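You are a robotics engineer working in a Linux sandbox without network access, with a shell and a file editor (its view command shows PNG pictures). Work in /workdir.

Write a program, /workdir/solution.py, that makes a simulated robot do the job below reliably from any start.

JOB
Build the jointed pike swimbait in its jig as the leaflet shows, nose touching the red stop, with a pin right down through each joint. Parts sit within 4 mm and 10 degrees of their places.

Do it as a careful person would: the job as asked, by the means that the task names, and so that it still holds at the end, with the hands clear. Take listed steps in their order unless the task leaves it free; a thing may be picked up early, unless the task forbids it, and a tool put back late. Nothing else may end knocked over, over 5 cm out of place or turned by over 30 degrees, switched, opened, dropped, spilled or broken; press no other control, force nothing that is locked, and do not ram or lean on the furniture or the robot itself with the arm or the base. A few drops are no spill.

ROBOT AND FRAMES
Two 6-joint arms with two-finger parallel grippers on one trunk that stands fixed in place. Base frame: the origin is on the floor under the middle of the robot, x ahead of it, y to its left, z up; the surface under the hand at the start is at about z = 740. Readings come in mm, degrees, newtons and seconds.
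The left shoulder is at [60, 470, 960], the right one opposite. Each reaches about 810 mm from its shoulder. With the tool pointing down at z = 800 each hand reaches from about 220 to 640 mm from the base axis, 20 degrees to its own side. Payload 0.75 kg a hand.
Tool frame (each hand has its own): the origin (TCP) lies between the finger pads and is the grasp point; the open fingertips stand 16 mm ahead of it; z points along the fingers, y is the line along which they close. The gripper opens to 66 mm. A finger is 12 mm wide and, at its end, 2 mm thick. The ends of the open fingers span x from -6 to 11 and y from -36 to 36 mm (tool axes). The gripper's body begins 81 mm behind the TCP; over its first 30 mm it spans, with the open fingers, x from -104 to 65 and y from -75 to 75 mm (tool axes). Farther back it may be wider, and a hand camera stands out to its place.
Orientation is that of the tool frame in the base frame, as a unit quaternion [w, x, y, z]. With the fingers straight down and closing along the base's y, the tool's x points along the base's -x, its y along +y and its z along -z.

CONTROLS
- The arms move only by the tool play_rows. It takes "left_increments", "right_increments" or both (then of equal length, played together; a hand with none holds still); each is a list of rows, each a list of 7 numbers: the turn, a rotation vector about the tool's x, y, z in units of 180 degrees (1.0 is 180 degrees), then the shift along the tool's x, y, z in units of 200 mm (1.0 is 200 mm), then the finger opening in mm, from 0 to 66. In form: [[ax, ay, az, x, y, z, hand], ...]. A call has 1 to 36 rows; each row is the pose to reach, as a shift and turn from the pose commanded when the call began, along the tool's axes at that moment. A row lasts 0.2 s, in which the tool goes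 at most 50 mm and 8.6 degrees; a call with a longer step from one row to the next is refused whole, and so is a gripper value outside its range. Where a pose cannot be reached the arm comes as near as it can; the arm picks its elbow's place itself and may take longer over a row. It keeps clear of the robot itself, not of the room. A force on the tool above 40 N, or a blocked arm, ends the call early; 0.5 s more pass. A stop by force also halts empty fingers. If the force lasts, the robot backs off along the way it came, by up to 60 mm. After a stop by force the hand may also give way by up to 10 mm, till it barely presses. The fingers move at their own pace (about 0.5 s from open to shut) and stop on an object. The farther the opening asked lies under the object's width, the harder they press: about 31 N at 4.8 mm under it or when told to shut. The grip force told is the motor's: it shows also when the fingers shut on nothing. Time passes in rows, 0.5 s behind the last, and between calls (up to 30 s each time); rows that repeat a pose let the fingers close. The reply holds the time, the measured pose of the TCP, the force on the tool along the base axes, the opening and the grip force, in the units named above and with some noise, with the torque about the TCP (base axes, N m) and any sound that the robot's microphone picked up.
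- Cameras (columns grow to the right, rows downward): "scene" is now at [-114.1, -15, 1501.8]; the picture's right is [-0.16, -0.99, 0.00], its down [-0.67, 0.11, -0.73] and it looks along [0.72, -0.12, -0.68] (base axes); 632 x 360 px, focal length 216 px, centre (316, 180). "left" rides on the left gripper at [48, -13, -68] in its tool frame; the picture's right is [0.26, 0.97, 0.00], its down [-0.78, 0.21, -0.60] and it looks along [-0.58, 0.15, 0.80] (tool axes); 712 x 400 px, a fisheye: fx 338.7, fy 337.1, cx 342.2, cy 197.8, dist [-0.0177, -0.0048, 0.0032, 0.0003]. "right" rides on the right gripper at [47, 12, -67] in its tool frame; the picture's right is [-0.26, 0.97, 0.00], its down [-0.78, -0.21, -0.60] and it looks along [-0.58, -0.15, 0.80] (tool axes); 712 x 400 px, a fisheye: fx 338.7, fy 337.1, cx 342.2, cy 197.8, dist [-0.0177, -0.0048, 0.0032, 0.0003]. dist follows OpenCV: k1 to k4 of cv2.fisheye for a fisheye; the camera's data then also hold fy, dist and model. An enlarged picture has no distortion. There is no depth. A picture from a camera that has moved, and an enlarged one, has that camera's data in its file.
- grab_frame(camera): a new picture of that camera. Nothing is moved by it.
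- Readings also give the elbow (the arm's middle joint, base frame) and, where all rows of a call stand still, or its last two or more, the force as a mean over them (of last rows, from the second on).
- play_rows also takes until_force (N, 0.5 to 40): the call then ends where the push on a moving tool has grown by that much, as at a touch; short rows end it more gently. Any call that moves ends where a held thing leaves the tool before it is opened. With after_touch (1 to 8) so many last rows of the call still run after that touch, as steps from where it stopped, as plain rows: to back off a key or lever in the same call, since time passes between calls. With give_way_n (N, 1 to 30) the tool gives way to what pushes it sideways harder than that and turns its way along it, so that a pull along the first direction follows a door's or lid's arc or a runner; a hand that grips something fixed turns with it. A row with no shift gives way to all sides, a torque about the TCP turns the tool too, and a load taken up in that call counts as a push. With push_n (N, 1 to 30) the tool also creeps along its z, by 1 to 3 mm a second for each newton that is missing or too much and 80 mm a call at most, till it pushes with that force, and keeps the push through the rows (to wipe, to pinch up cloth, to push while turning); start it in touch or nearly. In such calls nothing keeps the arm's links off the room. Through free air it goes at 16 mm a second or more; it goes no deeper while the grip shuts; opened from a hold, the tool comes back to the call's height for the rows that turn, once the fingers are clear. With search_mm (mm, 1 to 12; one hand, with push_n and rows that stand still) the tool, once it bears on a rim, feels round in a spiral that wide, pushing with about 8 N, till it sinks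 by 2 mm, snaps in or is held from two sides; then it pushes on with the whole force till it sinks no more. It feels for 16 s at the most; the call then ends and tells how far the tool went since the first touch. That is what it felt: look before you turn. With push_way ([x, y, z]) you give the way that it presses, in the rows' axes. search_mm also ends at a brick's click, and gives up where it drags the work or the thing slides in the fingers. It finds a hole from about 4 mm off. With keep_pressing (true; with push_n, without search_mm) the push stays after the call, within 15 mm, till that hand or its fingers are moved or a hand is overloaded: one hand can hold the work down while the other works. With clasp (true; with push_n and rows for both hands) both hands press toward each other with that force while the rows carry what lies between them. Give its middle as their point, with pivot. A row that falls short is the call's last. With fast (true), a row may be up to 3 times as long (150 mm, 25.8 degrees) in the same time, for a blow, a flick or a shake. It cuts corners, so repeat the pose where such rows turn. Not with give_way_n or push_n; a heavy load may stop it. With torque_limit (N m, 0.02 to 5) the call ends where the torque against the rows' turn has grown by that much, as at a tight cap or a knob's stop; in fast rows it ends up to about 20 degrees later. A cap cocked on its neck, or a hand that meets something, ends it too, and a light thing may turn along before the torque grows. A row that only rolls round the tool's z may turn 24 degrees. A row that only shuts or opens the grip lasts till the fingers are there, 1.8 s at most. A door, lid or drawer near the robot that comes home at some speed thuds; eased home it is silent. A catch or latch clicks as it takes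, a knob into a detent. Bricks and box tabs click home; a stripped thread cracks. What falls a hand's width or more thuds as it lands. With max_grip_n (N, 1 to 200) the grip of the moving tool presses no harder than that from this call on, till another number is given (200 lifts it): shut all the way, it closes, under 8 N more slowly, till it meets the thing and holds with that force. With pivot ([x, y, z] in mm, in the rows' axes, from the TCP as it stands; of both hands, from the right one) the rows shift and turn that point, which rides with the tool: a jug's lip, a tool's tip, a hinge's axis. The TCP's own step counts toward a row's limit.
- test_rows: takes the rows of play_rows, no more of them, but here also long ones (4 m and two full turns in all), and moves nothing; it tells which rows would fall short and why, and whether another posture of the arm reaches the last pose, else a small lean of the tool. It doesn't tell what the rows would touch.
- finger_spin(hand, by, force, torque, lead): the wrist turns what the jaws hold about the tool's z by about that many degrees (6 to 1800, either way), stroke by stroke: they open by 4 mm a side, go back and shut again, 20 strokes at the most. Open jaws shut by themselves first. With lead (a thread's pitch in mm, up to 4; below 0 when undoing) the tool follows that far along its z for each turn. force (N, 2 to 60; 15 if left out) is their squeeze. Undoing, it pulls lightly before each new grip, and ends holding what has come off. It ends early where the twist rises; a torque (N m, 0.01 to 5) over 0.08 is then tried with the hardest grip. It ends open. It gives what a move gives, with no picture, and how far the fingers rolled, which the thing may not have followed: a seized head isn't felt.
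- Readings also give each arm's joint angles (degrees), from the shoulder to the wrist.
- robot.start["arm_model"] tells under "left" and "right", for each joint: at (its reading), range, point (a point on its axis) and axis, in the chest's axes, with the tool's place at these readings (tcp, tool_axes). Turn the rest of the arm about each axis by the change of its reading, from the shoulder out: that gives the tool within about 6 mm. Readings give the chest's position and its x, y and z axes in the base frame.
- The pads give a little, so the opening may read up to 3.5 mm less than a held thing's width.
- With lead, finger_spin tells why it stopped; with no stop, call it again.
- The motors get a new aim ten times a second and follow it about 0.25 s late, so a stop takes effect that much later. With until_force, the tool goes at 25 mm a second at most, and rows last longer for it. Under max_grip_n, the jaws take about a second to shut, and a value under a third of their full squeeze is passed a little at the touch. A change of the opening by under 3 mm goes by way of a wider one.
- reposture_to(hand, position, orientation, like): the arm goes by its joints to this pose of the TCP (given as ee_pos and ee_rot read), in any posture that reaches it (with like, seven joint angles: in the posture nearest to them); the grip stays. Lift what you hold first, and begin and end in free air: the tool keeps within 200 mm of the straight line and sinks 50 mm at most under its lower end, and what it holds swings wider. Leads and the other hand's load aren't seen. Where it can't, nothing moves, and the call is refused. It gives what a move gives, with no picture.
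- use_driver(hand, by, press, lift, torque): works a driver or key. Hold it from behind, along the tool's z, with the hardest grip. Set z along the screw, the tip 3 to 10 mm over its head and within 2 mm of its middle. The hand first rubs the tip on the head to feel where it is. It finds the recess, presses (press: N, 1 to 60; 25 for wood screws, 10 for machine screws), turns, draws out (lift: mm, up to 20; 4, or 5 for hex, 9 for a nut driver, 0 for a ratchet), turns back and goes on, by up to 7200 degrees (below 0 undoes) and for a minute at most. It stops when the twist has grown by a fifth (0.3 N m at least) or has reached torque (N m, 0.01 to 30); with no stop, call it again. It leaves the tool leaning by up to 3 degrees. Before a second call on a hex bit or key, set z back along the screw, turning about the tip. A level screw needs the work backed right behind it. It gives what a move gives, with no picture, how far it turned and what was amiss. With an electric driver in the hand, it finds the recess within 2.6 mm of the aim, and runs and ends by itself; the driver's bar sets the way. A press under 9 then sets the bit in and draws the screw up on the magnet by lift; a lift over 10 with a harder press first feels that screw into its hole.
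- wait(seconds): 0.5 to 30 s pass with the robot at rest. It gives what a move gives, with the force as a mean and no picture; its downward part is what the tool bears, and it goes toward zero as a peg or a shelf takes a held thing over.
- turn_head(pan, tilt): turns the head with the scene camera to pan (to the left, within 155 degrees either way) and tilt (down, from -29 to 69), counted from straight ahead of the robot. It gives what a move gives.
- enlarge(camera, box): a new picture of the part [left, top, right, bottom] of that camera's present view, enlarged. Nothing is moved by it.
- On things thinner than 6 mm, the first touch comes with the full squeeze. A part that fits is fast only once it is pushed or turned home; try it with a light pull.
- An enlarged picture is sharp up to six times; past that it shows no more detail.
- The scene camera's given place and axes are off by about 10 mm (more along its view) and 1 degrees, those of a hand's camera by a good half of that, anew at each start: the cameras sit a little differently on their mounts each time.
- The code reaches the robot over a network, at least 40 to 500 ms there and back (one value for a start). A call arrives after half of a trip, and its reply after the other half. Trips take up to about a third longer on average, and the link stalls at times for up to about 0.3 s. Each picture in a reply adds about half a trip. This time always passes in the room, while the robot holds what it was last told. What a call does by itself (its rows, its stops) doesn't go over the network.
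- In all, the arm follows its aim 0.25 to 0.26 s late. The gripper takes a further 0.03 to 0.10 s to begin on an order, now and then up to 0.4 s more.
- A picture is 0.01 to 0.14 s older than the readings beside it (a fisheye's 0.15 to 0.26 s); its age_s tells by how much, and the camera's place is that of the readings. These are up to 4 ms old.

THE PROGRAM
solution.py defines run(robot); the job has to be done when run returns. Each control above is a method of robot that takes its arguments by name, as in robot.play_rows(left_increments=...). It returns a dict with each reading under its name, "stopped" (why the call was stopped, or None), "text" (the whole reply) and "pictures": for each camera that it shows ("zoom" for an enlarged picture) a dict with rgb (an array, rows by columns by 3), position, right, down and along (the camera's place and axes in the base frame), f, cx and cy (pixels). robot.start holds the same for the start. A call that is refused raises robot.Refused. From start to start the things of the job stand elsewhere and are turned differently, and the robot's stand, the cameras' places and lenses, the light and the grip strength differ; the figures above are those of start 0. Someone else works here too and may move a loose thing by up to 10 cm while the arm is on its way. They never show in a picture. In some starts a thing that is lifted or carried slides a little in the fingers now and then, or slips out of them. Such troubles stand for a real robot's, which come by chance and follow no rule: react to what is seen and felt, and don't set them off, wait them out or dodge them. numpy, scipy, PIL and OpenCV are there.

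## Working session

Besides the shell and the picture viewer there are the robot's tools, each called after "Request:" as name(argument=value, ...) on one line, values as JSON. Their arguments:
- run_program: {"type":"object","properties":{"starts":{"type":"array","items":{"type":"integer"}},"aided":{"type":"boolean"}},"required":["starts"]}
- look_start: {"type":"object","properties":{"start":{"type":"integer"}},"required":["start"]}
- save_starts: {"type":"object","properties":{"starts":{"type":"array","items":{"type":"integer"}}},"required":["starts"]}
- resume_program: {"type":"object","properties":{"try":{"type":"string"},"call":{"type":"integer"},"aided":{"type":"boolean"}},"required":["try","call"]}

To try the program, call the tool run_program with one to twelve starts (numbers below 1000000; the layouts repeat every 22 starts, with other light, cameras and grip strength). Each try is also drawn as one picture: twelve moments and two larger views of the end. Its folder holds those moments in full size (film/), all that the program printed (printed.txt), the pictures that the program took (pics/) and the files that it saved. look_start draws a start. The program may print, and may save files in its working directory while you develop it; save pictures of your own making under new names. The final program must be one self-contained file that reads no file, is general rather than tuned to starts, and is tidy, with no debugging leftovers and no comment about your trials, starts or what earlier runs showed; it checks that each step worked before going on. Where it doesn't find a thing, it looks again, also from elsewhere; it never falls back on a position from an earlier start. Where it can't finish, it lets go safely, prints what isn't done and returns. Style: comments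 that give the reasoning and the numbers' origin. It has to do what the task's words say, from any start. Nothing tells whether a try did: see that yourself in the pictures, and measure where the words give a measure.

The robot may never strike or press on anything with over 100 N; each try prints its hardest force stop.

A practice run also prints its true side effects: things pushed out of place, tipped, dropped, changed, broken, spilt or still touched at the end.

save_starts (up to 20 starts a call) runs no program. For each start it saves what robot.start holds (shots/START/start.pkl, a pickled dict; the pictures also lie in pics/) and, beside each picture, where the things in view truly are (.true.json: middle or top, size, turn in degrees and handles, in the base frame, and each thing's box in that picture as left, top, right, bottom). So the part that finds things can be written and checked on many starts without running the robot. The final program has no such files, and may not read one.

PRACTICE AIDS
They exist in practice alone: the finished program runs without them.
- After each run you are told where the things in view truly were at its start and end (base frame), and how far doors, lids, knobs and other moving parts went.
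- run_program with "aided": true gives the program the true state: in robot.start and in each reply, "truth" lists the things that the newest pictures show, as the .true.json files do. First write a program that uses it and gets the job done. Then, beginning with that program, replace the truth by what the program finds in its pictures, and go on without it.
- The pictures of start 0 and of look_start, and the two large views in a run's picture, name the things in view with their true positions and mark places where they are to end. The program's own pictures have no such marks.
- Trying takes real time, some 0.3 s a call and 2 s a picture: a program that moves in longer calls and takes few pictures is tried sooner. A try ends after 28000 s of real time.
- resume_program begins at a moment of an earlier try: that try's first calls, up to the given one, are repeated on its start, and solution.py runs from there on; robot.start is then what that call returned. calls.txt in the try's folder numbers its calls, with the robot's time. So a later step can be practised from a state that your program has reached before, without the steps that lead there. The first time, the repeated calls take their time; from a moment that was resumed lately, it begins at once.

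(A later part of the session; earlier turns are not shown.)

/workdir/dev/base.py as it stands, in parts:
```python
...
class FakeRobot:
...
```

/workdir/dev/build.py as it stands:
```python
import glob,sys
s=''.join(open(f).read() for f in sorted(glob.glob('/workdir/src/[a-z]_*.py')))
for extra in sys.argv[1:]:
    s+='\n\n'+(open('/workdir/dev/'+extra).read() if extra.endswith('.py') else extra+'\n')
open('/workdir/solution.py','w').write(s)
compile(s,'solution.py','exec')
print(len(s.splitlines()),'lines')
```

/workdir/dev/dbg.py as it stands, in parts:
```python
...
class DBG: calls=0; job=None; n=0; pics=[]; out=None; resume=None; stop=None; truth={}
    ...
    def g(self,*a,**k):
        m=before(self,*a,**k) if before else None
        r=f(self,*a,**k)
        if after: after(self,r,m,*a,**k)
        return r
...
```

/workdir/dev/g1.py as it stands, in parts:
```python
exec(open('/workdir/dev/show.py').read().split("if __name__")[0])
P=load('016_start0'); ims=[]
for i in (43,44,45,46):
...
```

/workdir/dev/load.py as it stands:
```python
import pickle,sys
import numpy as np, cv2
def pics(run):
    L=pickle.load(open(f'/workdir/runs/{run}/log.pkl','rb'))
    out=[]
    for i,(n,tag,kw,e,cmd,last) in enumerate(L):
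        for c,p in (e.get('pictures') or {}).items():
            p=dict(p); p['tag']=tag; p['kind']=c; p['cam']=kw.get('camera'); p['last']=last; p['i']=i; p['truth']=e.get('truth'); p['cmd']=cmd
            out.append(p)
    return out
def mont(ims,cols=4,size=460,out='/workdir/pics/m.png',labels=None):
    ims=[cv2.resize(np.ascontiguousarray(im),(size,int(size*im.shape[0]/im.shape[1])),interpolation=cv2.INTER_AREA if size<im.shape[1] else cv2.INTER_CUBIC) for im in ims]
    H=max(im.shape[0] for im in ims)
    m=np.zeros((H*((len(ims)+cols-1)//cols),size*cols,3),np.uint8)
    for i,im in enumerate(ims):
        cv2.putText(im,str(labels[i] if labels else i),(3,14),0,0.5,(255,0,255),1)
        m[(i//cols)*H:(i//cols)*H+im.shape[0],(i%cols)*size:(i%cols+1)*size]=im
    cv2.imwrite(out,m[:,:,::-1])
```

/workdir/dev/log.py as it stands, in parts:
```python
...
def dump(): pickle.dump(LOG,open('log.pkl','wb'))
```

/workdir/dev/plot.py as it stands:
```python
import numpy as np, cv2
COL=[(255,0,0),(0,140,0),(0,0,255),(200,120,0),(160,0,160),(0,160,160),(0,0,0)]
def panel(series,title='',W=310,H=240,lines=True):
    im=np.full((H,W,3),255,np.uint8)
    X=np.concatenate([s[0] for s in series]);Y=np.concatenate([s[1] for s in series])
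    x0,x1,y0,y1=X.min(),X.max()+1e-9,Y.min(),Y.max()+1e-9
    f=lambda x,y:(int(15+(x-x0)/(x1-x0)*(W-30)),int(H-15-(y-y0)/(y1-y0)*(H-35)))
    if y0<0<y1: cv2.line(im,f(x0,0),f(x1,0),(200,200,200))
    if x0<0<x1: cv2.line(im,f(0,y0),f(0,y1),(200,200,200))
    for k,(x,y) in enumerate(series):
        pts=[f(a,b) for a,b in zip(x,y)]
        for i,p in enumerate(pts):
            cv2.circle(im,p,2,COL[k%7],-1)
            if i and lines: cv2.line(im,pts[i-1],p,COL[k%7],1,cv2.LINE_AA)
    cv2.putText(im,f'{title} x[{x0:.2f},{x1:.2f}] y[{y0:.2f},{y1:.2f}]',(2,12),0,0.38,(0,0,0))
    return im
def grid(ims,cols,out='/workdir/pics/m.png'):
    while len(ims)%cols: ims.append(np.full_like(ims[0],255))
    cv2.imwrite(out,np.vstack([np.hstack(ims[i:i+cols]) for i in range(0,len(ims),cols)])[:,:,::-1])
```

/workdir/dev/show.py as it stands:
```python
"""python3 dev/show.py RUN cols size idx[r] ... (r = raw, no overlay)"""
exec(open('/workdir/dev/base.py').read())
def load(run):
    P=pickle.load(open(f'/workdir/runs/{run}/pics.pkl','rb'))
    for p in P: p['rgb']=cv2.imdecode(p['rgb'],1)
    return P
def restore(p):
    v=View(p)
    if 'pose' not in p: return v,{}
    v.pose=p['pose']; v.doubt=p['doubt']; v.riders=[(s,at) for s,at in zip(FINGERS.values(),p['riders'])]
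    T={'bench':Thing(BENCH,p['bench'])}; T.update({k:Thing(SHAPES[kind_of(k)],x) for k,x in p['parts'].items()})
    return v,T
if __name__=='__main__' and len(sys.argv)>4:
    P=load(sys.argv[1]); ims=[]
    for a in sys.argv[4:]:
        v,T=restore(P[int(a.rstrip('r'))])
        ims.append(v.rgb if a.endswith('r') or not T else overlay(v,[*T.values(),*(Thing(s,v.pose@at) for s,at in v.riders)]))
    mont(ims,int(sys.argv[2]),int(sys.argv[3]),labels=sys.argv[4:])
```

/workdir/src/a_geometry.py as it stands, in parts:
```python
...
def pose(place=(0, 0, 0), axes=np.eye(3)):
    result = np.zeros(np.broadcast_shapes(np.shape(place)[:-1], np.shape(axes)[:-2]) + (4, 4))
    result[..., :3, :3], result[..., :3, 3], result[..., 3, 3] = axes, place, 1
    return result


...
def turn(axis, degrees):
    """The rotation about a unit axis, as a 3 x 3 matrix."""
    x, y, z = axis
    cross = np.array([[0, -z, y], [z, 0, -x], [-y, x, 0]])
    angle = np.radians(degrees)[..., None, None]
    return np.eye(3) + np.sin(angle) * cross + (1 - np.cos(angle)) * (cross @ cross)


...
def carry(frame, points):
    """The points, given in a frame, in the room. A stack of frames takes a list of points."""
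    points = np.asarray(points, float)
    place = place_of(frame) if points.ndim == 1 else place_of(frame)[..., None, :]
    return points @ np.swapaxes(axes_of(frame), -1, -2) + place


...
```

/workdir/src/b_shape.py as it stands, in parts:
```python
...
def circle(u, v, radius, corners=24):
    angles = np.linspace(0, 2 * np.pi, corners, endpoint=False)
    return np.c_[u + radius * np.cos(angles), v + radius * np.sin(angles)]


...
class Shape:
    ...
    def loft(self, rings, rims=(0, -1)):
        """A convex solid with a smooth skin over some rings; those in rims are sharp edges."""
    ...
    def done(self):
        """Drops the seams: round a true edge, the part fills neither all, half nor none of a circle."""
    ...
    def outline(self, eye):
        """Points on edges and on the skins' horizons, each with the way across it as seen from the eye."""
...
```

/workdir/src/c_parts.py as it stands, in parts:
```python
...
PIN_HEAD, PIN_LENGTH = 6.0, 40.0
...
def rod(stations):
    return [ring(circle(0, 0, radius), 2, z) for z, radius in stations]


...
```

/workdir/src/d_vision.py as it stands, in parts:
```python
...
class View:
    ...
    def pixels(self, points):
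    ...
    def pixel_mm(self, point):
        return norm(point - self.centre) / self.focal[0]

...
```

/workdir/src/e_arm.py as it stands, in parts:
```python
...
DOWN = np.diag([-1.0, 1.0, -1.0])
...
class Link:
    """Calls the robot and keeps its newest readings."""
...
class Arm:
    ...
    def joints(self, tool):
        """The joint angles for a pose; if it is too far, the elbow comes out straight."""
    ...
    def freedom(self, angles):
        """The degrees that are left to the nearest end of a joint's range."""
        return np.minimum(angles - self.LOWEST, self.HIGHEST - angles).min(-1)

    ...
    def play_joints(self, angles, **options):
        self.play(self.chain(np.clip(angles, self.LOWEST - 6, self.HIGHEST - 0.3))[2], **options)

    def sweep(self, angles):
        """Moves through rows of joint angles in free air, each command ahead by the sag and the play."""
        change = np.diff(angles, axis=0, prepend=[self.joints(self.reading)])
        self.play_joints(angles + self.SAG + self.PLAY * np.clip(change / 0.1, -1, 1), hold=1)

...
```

View /workdir/pics/m.png

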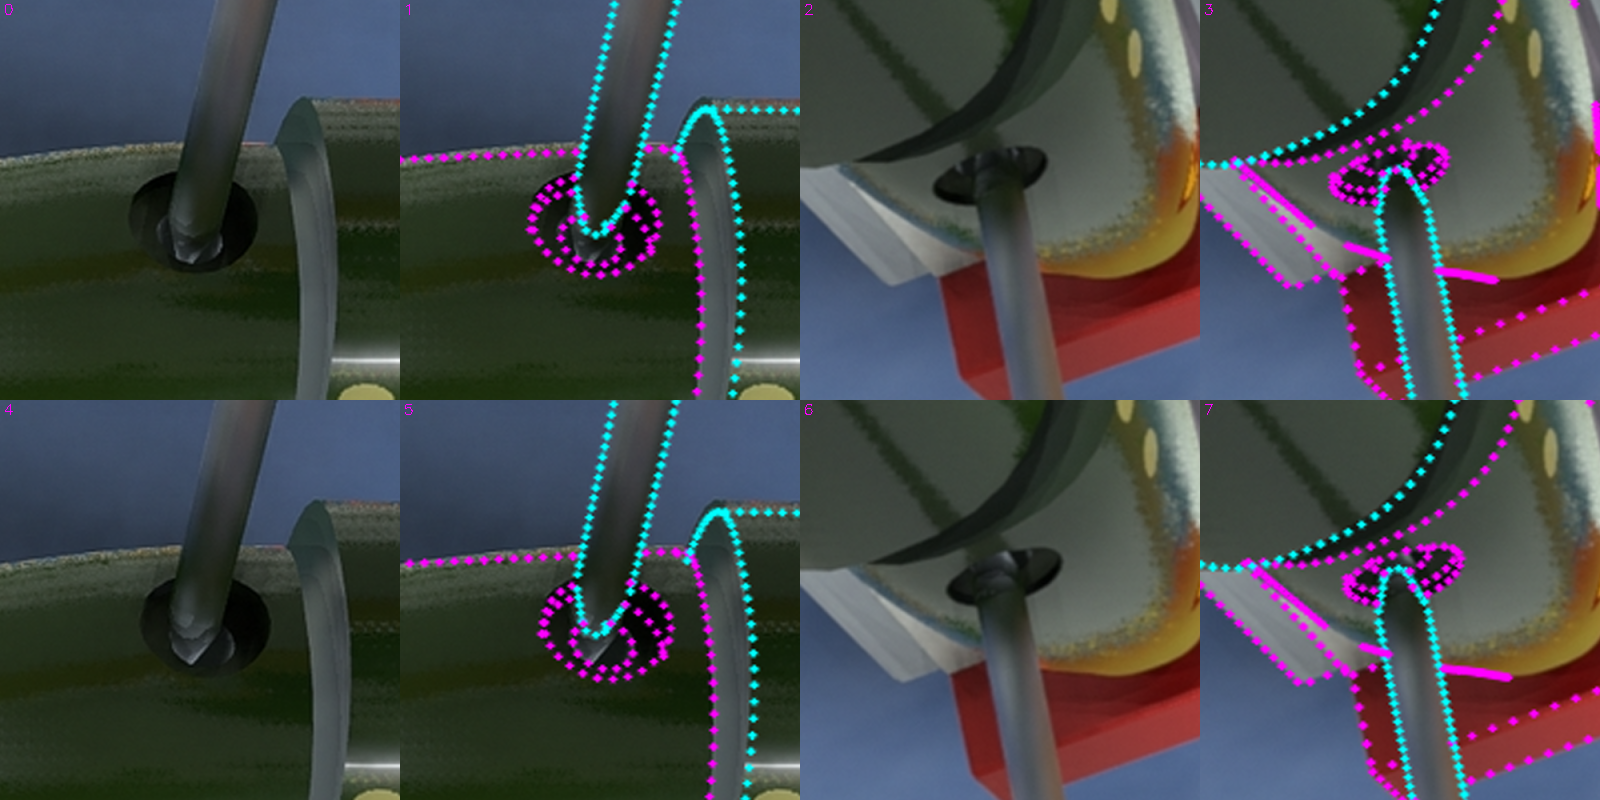

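```bash
cd /workdir
cat > dev/g2.py <<'EOF'
exec(open('/workdir/dev/show.py').read().split("if __name__")[0])
P=load('016_start0'); ims=[]
def pin(L,t,r0,r=1.78):
    shape = Shape(0.5)
    shape.loft(rod([(-PIN_HEAD, 3.4), (0.5 - PIN_HEAD, 3.6), (-0.5, 3.6), (0, 3.4)]))
    shape.loft(rod([(-L, r0), (t - L, r), (-PIN_HEAD, r)]), rims=(0,))
    return shape.done()
for i in (34,35,36,37):
    v,T=restore(P[i]); p=T['pin 1']; p.shape=pin(42,5,0.6)
    c=v.pixels(carry(p.pose,[0,0,-38])); r=7/v.pixel_mm(p.centre)
    M=np.c_[np.eye(2),-(c-r)]*(500/(2*r)); im=cv2.warpAffine(v.rgb,M,(500,500),flags=cv2.INTER_CUBIC)
    im=np.clip(im*1.8,0,255).astype(np.uint8); ims.append(im.copy())
    for z in range(-44,-33):
        u=(v.pixels(carry(p.pose,[0,0,z]))-(c-r))*(500/(2*r)); cv2.circle(im,tuple(int(a) for a in u),2,(255,255,0),-1); cv2.putText(im,str(z),(int(u[0])+90,int(u[1])),0,0.5,(255,255,0))
    for u in (v.pixels(v.outline(p)[0])-(c-r))*(500/(2*r)): cv2.circle(im,tuple(int(a) for a in u),2,(255,0,255),-1)
    ims.append(im)
mont(ims,4,380)
EOF
python3 dev/g2.py
cat > dev/x7.py <<'EOF'
import pickle
def run(robot):
    link=Link(robot); rng=np.random.default_rng(1); out=[]
    arms=[Arm(link,s) for s in ('left','right')]
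    def go(arm,T):
        a,b=arm.joints(arm.reading),arm.joints(T); arm.sweep(a+np.linspace(0,1,13)[1:,None]*(b-a))
    for arm in arms: go(arm,pose([330,540*arm.outward,1000],DOWN))
    for arm in arms:
        o=arm.outward
        for x,y,z,tilt,roll in ((350,400,900,0,0),(400,200,880,0,30),(480,120,880,10,0),(480,0,880,35,0),(480,-50,880,45,40),(484,-107,880,45,0),(484,-107,880,60,0),(484,-150,880,64,0),(550,250,880,50,-60),(330,100,880,40,0)):
            p=np.array([x,y*o,z]); h=np.degrees(np.arctan2(*(p-arm.shoulder)[1::-1]))
            T=pose(p,turn(Z,h+roll)@turn(Y,-tilt)@DOWN)
            q=arm.joints(T)
            if arm.freedom(q)<3: continue
            go(arm,T)
            amp=np.array([0.8,1.6,1.2,1.2,1.2,1.2]); sign=np.ones(6)
            for k in range(6):
                sign=-sign if k%2 else rng.choice([-1,1],6)
                a=arm.joints(arm.command); b=q+arm.SAG+sign*amp; r0=arm.joints(arm.reading)
                arm.play_joints(a+np.linspace(0,1,4)[1:,None]*(b-a))
                R=link.readings
                out.append(dict(side=arm.side,c0=a,c=arm.joints(arm.command),r0=r0,r=arm.joints(arm.reading),F=R[arm.side+'_wrist_force'],M=R[arm.side+'_torque']))
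        go(arm,pose([330,540*arm.outward,1000],DOWN))
    pickle.dump(out,open('bands.pkl','wb'))
EOF
python3 dev/build.py x7.py
```

```text
1676 lines
```

View /workdir/pics/m.png

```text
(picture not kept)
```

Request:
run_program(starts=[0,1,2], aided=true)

```text
start 0: the program ran to its end; ended at 176 s after 102 calls; force stops 0; side effects: none; picture: runs/017_start0/film.png
truly, at the start (base frame, mm): pike head middle [379.0, 300.0, 761.0], turned -109.0 degrees; pike chest segment middle [467.0, 223.0, 773.0], turned -5.0 degrees; pike belly segment middle [389.0, 1.0, 762.0], turned -178.0 degrees; pike tail segment middle [585.0, 369.0, 772.0], turned 75.0 degrees; hinge pin middle [559.0, -139.0, 772.0], turned -90.0 degrees; hinge pin middle [559.0, -209.0, 772.0], turned -90.0 degrees; tail fin middle [600.0, 72.0, 774.0], turned -90.0 degrees; dorsal fin middle [600.0, -22.0, 779.0], turned -90.0 degrees; swimbait jig middle [485.0, 47.0, 771.0], turned -90.0 degrees; swimbait board middle [530.0, 50.0, 756.0], turned -90.0 degrees; black lead middle [521.0, -415.0, 742.0]
truly, at the end (base frame, mm): pike head middle [379.0, 300.0, 761.0], turned -109.0 degrees; pike chest segment middle [467.0, 223.0, 773.0], turned -5.0 degrees; pike belly segment middle [389.0, 1.0, 762.0], turned -178.0 degrees; pike tail segment middle [585.0, 369.0, 772.0], turned 75.0 degrees; hinge pin middle [559.0, -139.0, 772.0], turned -90.0 degrees; hinge pin middle [559.0, -174.0, 772.0], turned -90.0 degrees; hinge pin middle [559.0, -209.0, 772.0], turned -90.0 degrees; tail fin middle [600.0, 72.0, 774.0], turned -90.0 degrees; dorsal fin middle [600.0, -22.0, 779.0], turned -90.0 degrees; yellow lead middle [520.0, -500.0, 742.0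]; yellow lead middle [520.0, 515.0, 742.0]; black lead middle [521.0, 600.0, 742.0]; black lead middle [521.0, -415.0, 742.0]; yellow plug middle [648.0, -520.0, 747.0], turned -90.0 degrees; yellow plug middle [648.0, -480.0, 747.0], turned -90.0 degrees; black plug middle [646.0, -435.0, 747.0], turned -90.0 degrees

start 1: the program ran to its end; ended at 165 s after 102 calls; force stops 0; side effects: none; picture: runs/017_start1/film.png
truly, at the start (base frame, mm): pike head middle [455.0, 333.0, 772.0], turned -76.0 degrees; pike chest segment middle [609.0, 330.0, 773.0], turned -9.0 degrees; pike belly segment middle [442.0, -223.0, 773.0], turned 150.0 degrees; pike tail segment middle [519.0, 341.0, 772.0], turned -115.0 degrees; tail fin middle [600.0, 72.0, 774.0], turned -90.0 degrees; swimbait jig middle [485.0, 47.0, 771.0], turned -90.0 degrees; swimbait board middle [530.0, 50.0, 756.0], turned -90.0 degrees; black lead middle [521.0, -415.0, 742.0]; yellow lead middle [520.0, -500.0, 742.0]; black plug middle [646.0, -395.0, 747.0], turned -90.0 degrees; black plug middle [646.0, -435.0, 747.0], turned -90.0 degrees
truly, at the end (base frame, mm): pike head middle [455.0, 333.0, 772.0], turned -76.0 degrees; pike chest segment middle [609.0, 330.0, 773.0], turned -9.0 degrees; pike belly segment middle [442.0, -223.0, 773.0], turned 150.0 degrees; pike tail segment middle [519.0, 341.0, 772.0], turned -115.0 degrees; hinge pin middle [559.0, -139.0, 772.0], turned -90.0 degrees; hinge pin middle [559.0, -174.0, 772.0], turned -90.0 degrees; hinge pin middle [559.0, -209.0, 772.0], turned -90.0 degrees; tail fin middle [600.0, 72.0, 774.0], turned -90.0 degrees; dorsal fin middle [600.0, -22.0, 779.0], turned -90.0 degrees; yellow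 lead middle [520.0, -500.0, 742.0]; yellow lead middle [520.0, 515.0, 742.0]; black lead middle [521.0, 600.0, 742.0]; black lead middle [521.0, -415.0, 742.0]; yellow plug middle [648.0, -520.0, 747.0], turned -90.0 degrees; yellow plug middle [648.0, 535.0, 747.0], turned -90.0 degrees; yellow plug middle [648.0, -480.0, 747.0], turned -90.0 degrees

start 2: the program ran to its end; ended at 172 s after 102 calls; force stops 0; side effects: none; picture: runs/017_start2/film.png
truly, at the start (base frame, mm): pike head middle [588.0, 174.0, 772.0], turned 177.0 degrees; pike chest segment middle [607.0, 276.0, 773.0], turned -134.0 degrees; pike belly segment middle [382.0, 155.0, 765.0], turned -25.0 degrees; pike tail segment middle [526.0, 433.0, 751.0], turned 34.0 degrees; hinge pin middle [559.0, -139.0, 772.0], turned -90.0 degrees; tail fin middle [600.0, 72.0, 774.0], turned -90.0 degrees; dorsal fin middle [600.0, -22.0, 779.0], turned -90.0 degrees; swimbait jig middle [485.0, 47.0, 771.0], turned -90.0 degrees; swimbait board middle [530.0, 50.0, 756.0], turned -90.0 degrees; black lead middle [521.0, -415.0, 742.0]; black plug middle [646.0, -395.0, 747.0], turned -90.0 degrees; yellow lead middle [520.0, -500.0, 742.0]
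truly, at the end (base frame, mm): pike head middle [588.0, 174.0, 772.0], turned 177.0 degrees; pike chest segment middle [607.0, 276.0, 773.0], turned -134.0 degrees; pike belly segment middle [382.0, 155.0, 765.0], turned -25.0 degrees; pike tail segment middle [526.0, 433.0, 751.0], turned 34.0 degrees; tail fin middle [600.0, 72.0, 774.0], turned -90.0 degrees; dorsal fin middle [600.0, -22.0, 779.0], turned -90.0 degrees; yellow lead middle [520.0, 515.0, 742.0]; yellow lead middle [520.0, -500.0, 742.0]; black lead middle [521.0, 600.0, 742.0]; black lead middle [521.0, -415.0, 742.0]; yellow plug middle [648.0, 535.0, 747.0], turned -90.0 degrees; yellow plug middle [648.0, -520.0, 747.0], turned -90.0 degrees; yellow plug middle [648.0, -480.0, 747.0], turned -90.0 degrees; black plug middle [646.0, -435.0, 747.0], turned -90.0 degrees; black plug middle [646.0, -395.0, 747.0], turned -90.0 degrees
```

```bash
cd /workdir && cat > dev/g3.py <<'EOF'
exec(open('/workdir/dev/base.py').read())
link=Link(FakeRobot()); arms={s:Arm(link,s) for s in ('left','right')}
for s in (0,1,2):
    D=pickle.load(open(f'runs/017_start{s}/bands.pkl','rb'))
    print('start',s)
    for i in range(0,len(D),6):
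        G=D[i:i+6]; A=np.array([g['c']-g['r'] for g in G]); M=np.array([g['r']-g['r0'] for g in G]); C=np.array([g['c']-g['c0'] for g in G])
        up=(M>0.15)&(C>0.3); dn=(M<-0.15)&(C<-0.3)
        U=np.array([A[up[:,j],j].mean() if up[:,j].any() else np.nan for j in range(6)]); L=np.array([A[dn[:,j],j].mean() if dn[:,j].any() else np.nan for j in range(6)])
        if s==0 or i%18==0: print(G[0]['side'][0],G[0]['r'].round()[1:5],'mid',(U+L)/2,'half',(U-L)/2)
EOF
python3 dev/g3.py 2>&1 | cut -c1-150
```

```text
start 0
l [ -2. 127.  -0.  56.] mid [-0.15 -0.13 -0.21  0.95  0.22 -0.66] half [0.31 0.49 0.49 0.18 0.1  0.32]
l [21. 96.  1. 64.] mid [ 0.04 -0.28 -0.06  0.24 -0.02 -0.1 ] half [0.39 0.76 0.59 0.22 0.09 0.39]
l [35. 72. -1. 61.] mid [ 0.06 -0.56  0.15  0.22 -0.29 -0.13] half [0.32 0.82 0.5  0.17 0.04 0.31]
l [39. 73. -1. 32.] mid [-0.01 -0.56  0.06  0.18 -0.29  0.  ] half [0.26 0.81 0.45 0.12 0.15 0.38]
l [53. 51. 43. 53.] mid [ 0.03 -0.96  0.55  0.24 -0.56 -0.31] half [0.3  0.9  0.5  0.25 0.03 0.35]
l [57. 46.  1. 35.] mid [ 0.02 -1.01  0.49  0.13 -0.79 -0.18] half [0.27 0.93 0.33 0.17 0.27 0.29]
l [ 35.  86. -60.  59.] mid [ 0.18 -0.5  -0.31  0.57 -0.22 -0.33] half [0.34 0.74 0.47 0.11 0.16 0.13]
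r [ -2. 125.   2.  58.] mid [ 0.08  0.   -0.26 -1.04  0.27  0.57] half [0.43 0.6  0.48 0.21 0.13 0.18]
r [22. 97. -0. 64.] mid [ 0.13 -0.06 -0.16 -0.43  0.14  0.3 ] half [0.33 0.59 0.39 0.25 0.21 0.32]
r [35. 73.  2. 63.] mid [-0.02 -0.4  -0.06 -0.33  0.13 -0.06] half [0.33 0.78 0.49 0.25 0.19 0.31]
r [40. 73. -1. 34.] mid [-0.01 -0.4  -0.11 -0.29 -0.21  0.12] half [0.3  0.81 0.63 0.09 0.08 0.3 ]
r [54. 51. 44. 51.] mid [-0.02 -0.43 -0.03  0.04 -0.11 -0.03] half [0.31 0.72 0.54 0.21 0.19 0.26]
r [56. 45. -1. 32.] mid [ 0.03 -0.77  0.32  0.08 -0.56 -0.01] half [0.28 0.81 0.31 0.27 0.24 0.05]
r [ 35.  85. -57.  61.] mid [ 0.09 -0.23  0.07 -0.7   0.19  0.23] half [0.26 0.8  0.34 0.02 0.06 0.28]
start 1
l [ -2. 127.   0.  55.] mid [-0.21 -0.05 -0.31  1.06  0.25 -0.77] half [0.22 0.43 0.53 0.21 0.11 0.21]
l [39. 73. -1. 33.] mid [-0.07 -0.62  0.24  0.26 -0.36 -0.13] half [0.25 0.87 0.57 0.13 0.1  0.26]
l [ 35.  85. -60.  59.] mid [ 0.09 -0.65  0.05  0.63 -0.38 -0.01] half [0.3  0.8  0.58 0.22 0.08 0.35]
r [36. 72.  1. 64.] mid [ 0.02 -0.62  0.37  0.14 -0.25 -0.02] half [0.2  0.74 0.45 0.12 0.26 0.18]
r [57. 44. -2. 33.] mid [ 0.09 -0.96  0.59  0.53 -0.52  0.  ] half [0.15 0.75 0.33 0.26 0.16 0.31]
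start 2
l [ -2. 127.   0.  55.] mid [-0.09  0.01 -0.13  0.66  0.18 -0.53] half [0.4  0.49 0.38 0.25 0.06 0.2 ]
l [39. 73. -1. 32.] mid [ 0.05 -0.57  0.19 -0.19 -0.37  0.02] half [0.27 0.86 0.47 0.12 0.18 0.16]
l [ 35.  85. -61.  59.] mid [ 0.09 -0.55  0.08  0.42 -0.17 -0.2 ] half [0.31 0.77 0.42 0.14 0.07 0.18]
r [35. 72.  1. 64.] mid [-0.04 -0.45  0.17  0.   -0.28 -0.02] half [0.33 0.69 0.45 0.33 0.22 0.39]
r [57. 44. -1. 33.] mid [ 0.   -0.94  0.33  0.65 -0.77 -0.26] half [0.21 0.85 0.04 0.24 0.27 0.28]
```

```bash
cd /workdir && sed -n '1,/CHECKPOINT pin 1/p' runs/016_start0/log.txt | cut -c1-170 | grep -v "   glide" | head -90
```

```text
   8    8.2 survey head [-158.4  -94.5  -27.3] r[ -1.1   0.4 -19.2]; chest [-49.2 -49.4 -16.5] r[ 1.1  2.  85.7]; belly [174.6 -67.1 -29.1] r[ -0.6  -0.9 -88.1]; tail [-1
   9   21.7 travel r [294.9 -11.6  86.4] r[-177.3    0.1   31.3] miss [ 1.  -1.1  0.2] q [ 34.  34.  82.  21.  54. -67.] F[-3.7 -2.9  1.1] w66.2 g0
  10   21.7 mount r True [ 58.3   8.4 -77.2]
  11   21.7    align pic 6 reach 60 score 0.58 moved [ -7.  -15.5   2.3   1.3   2.4  -2.3]
  12   27.1 travel r [212.4 -81.4  53.6] r[-108.1  -82.9  -56.3] miss [0.6 0.8 1.7] q [ 70.  50.  75. -65.  66. -64.] F[-1.2 -4.9  2.3] w66.2 g0
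  13   27.1    align pic 7 reach 30 score 0.60 moved [ 1.7 -0.3  0.5  0.2 -0.9 -0.3]
  16   37.8 travel l [ 10.7 -23.4  86. ] r[-20.9 158.8   3.7] miss [-0.9 -1.8  0.8] q [-33.  28.  93. -19.  45.  53.] F[-3.8  2.6  0.2] w66.2 g0
  17   37.8 mount l True [ 49.2 -16.9 -69.7]
  18   37.8    align pic 9 reach 60 score 0.61 moved [-6.  -8.9  4.  -2.7 -0.5  4.2]
  19   44.5 travel l [ 79.7 -84.9  70.1] r[-108.3  -62.5   -0. ] miss [-0.2  1.   0.3] q [-66.  46.  78.  59.  77. 120.] F[-2.   4.8  0.9] w66.2 g0
  20   44.5    align pic 10 reach 32 score 0.59 moved [ 1.6 -2.8  0.1  0.6 -0.5  0.3]
  20   44.5 === CHECKPOINT head
  20   44.5 take head left grasp 36 tilt 1>0 to [ 7. -0.  0.] r[0. 0. 0.]
  22   54.7 travel l [-116.1 -108.6   60.5] r[176.4 -29.8  -0.6] miss [2.6 0.4 2.8] q [-29.  18. 113.   0.  52. -96.] F[ 3.4 -2.6 -0.9] w66.2 g0
  23   54.7    align pic 11 reach 18 score 0.83 moved [-0.4 -0.9 -0.3 -0.5  0.1  0.3]
  23   54.7 track head pics [11] 0.54 [-160.2  -94.6  -28.9] r[ -0.5   3.6 -19.2] moved [-0.5  0.7 -3.7  3.  -1.  -0.1]
  28   58.5 survey head [-158.5  -94.6  -27.3] r[ -1.4   0.5 -19.2]; chest [-49.2 -49.5 -16.4] r[ 1.   2.2 85.7]; belly [174.6 -67.1 -29. ] r[ -0.7  -0.8 -88.2]; tail [-1
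  28   58.5 take head left grasp 36 tilt 1>0 to [ 7. -0.  0.] r[0. 0. 0.]
  29   71.5 travel l [-116.  -108.5   60.5] r[176.1 -29.7  -0.7] miss [ 1.9 -2.1 -0.2] q [-30.  19. 113.   1.  53. -97.] F[-2.3  3.1  0.4] w66.2 g0
  30   71.5    align pic 16 reach 15 score 0.83 moved [-0.   0.1  0.1  0.   0.1  0. ]
  30   71.5 track head pics [16] 0.53 [-160.3  -94.6  -28.8] r[ -0.7   3.6 -19.2] moved [-0.4  0.7 -3.6  3.  -1.2 -0.1]
  35   75.4 survey head [-158.4  -94.6  -27.3] r[ -1.    0.4 -19.1]; chest [-49.3 -49.4 -16.4] r[ 1.2  2.2 85.7]; belly [174.5 -67.1 -29.1] r[ -0.8  -0.7 -88. ]; tail [-1
  35   75.4 take head left grasp 36 tilt 1>0 to [ 7. -0.  0.] r[0. 0. 0.]
  36   88.7 travel l [-116.  -108.6   60.5] r[176.5 -29.7  -0.6] miss [ 0.8 -1.7 -0.1] q [-29.  18. 113.   1.  53. -96.] F[-2.4  2.4  0.1] w66.2 g0
  37   88.7    align pic 21 reach 15 score 0.84 moved [ 0.  -0.   0.  -0.   0.1  0. ]
  37   88.7 track head pics [21] 0.63 [-159.9  -94.8  -30.3] r[ -0.1   0.3 -18.7] moved [-0.3  1.6 -3.1 -0.3 -0.9  0.4]
  39   91.6 settle l True 2 miss [ 1.4  0.9 -0. ] F[ 0.3 -0.3  2. ] w42.1 g0
  43   95.9 settle l True 4 miss [-0.8 -1.1 -1.2] F[-3.2  1.2  1.7] w42.1 g0
  45   97.8 settle l True 2 miss [-0.2  0.1 -0.2] F[-4.1  1.2  1.4] w42.1 g0
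  46   99.1 fingers l F[-2.1  0.7  0.2] w25.3 g31
  49  104.7 travel l [51.5  0.  85. ] r[-180.   -0.    0.] miss [-1.4 -1.2 -1. ] q [ -39.   48.   54.    1.   81. -126.] F[-5.6  5.   0.1] w25.3 g31
  50  104.7    align pic 22 reach 17 score 0.71 moved [ 0.3 -2.5  1.9  0.   0.6  0. ]
  50  104.7 track head pics [22] 0.83 [ 8.6 -0.4 54.9] r[-0.6  0.2 -0.4] moved [ 0.2 -0.9  1.3 -0.2 -0.6 -0.1]
  52  108.0 settle l True 2 miss [ 0.   0.6 -0.8] F[-0.6  0.5  1.2] w25.3 g31
  53  108.0    align pic 23 reach 9 score 0.67 moved [-0.3 -0.  -0.4  0.1  0.1  0.1]
  53  108.0 track head pics [23] 0.82 [ 7.   0.6 15.1] r[ 0.3  0.4 -0.1] moved [ 0.1 -0.  -0.  -0.  -0.1 -0.1]
  53  108.0 settle l True 0 miss [0.1 0.5 0.9] F[-0.6  0.5  1.2] w25.3 g31
  56  111.6 settle l True 3 miss [ 0.7 -0.1  0.6] F[-2.1  1.4  1.1] w25.3 g31
  58  114.1 fingers l F[ 2.4 -2.2  5.9] w26.3 g5
  62  119.7 fingers l F[-3.1  1.2  3. ] w42.3 g0
  64  121.4    align pic 24 reach 9 score 0.69 moved [ 0.3 -0.3  0.6  0.1  0.1 -0.1]
  64  121.4 track head pics [24] 0.69 [ 1.2 -0.8  0.5] r[ 0.2  0.3 -0.2] moved [-1.1 -1.3  0.3  0.3 -0.2 -0.2]
  64  121.4 === CHECKPOINT chest
  64  121.4 take chest left grasp 71 tilt 10>10 to [83.  -1.2  0. ] r[0. 0. 0.]
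  66  131.6 travel l [-46.  -20.5  70.6] r[-126.2 -116.8   -8. ] miss [ 4.1 -1.6 -0.6] q [-35.  30.  92.  10.  53. 148.] F[ 3.4 -3.5 -1.2] w66.0 g0
  67  131.6    align pic 25 reach 14 score 0.54 moved [ 1.5  1.8  0.6 -0.2  0.6 -0. ]
  67  131.6 track chest pics [25] 0.64 [-50.5 -50.3 -17.3] r[-0.6  1.7 85.2] moved [-0.6  1.5 -1.3 -1.4  0.9 -0.5]
  68  133.7 settle l True 1 miss [0.3 0.4 1.8] F[ 0.1 -0.9  1. ] w44.1 g0
  69  135.0 settle l True 1 miss [-1.3  0.1  1.2] F[ 1.4 -0.1  0.3] w44.1 g0
  71  136.9 settle l True 2 miss [ 0.6  0.1 -0.4] F[-3.2  2.9  2.2] w44.1 g0
  72  138.2 fingers l F[-2.   1.7  1.9] w26.7 g30
  76  150.9 travel l [111.7  -1.2  84.4] r[179.3  -0.   15.7] miss [-0.2  0.7 -1.3] q [ -41.   53.   47.   -6.   77. -126.] F[-7.3  5.5 -0.4] w26.7 g31
  77  150.9    align pic 26 reach 15 score 0.61 moved [-0.2 -1.1  1.  -0.5 -0.1  0.3]
  77  150.9 track chest pics [26] 0.68 [84.8 -1.5 52.7] r[-1.7 -1.4 -0.2] moved [-0.3 -0.8  1.  -0.5  1.4 -0.1]
  78  153.4 settle l True 1 miss [ 0.9 -0.4  0.7] F[-0.3  0.7  1. ] w26.7 g32
  79  153.4    align pic 27 reach 9 score 0.58 moved [ 0.2 -0.6 -0.5 -0.1 -0.2 -0.1]
  79  153.4 track chest pics [27] 0.69 [84.5 -2.  16.1] r[-1.1 -0.  -0.3] moved [-0.3 -0.  -0.1 -0.2  1.4 -0.4]
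  79  153.4 settle l True 0 miss [ 1.4 -0.6  2.1] F[-0.3  0.7  1. ] w26.7 g32
  81  156.1 settle l True 2 miss [-0.   0.7  1.4] F[-4.4  4.2  0.6] w26.7 g31
  83  158.6 fingers l F[-3.5  3.5  2.8] w27.2 g6
  89  167.8 fingers l F[ 2.1 -1.6 -1.3] w44.2 g0
  91  169.6    align pic 28 reach 10 score 0.69 moved [0.  0.  0.6 0.2 0.2 0. ]
  91  169.6 track chest pics [28] 0.57 [63.   0.9  0.1] r[-1.5  0.2  0.7] moved [ 3.1 -0.   0.   0.2  1.5  0.7]
  91  169.6 === CHECKPOINT pin 1
```

```bash
cd /workdir && python3 dev/show.py 016_start0 3 520 10 15 20 21 22 24 2>&1 | tail -3; python3 - <<'EOF'
import pickle
P=pickle.load(open('/workdir/runs/016_start0/pics.pkl','rb'))
print([(i,p['cam'][0],p.get('tag')) for i,p in enumerate(P)][:30])
EOF
```

```text
[(0, 's', None), (1, 's', None), (2, 's', None), (3, 's', None), (4, 's', None), (5, 'r', None), (6, 'r', 'align'), (7, 'r', 'align'), (8, 'l', None), (9, 'l', 'align'), (10, 'l', 'align'), (11, 'l', 'track'), (12, 's', None), (13, 's', None), (14, 's', None), (15, 's', None), (16, 'l', 'track'), (17, 's', None), (18, 's', None), (19, 's', None), (20, 's', None), (21, 'l', 'track'), (22, 'l', 'track'), (23, 'l', 'track'), (24, 'l', 'track'), (25, 'l', 'track'), (26, 'l', 'track'), (27, 'l', 'track'), (28, 'l', 'track'), (29, 'r', 'align')]
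```

```bash
cd /workdir && python3 dev/show.py 016_start0 2 780 11 21 25 28 26 27 2>&1 | tail -3
```

```text
(no output)
```

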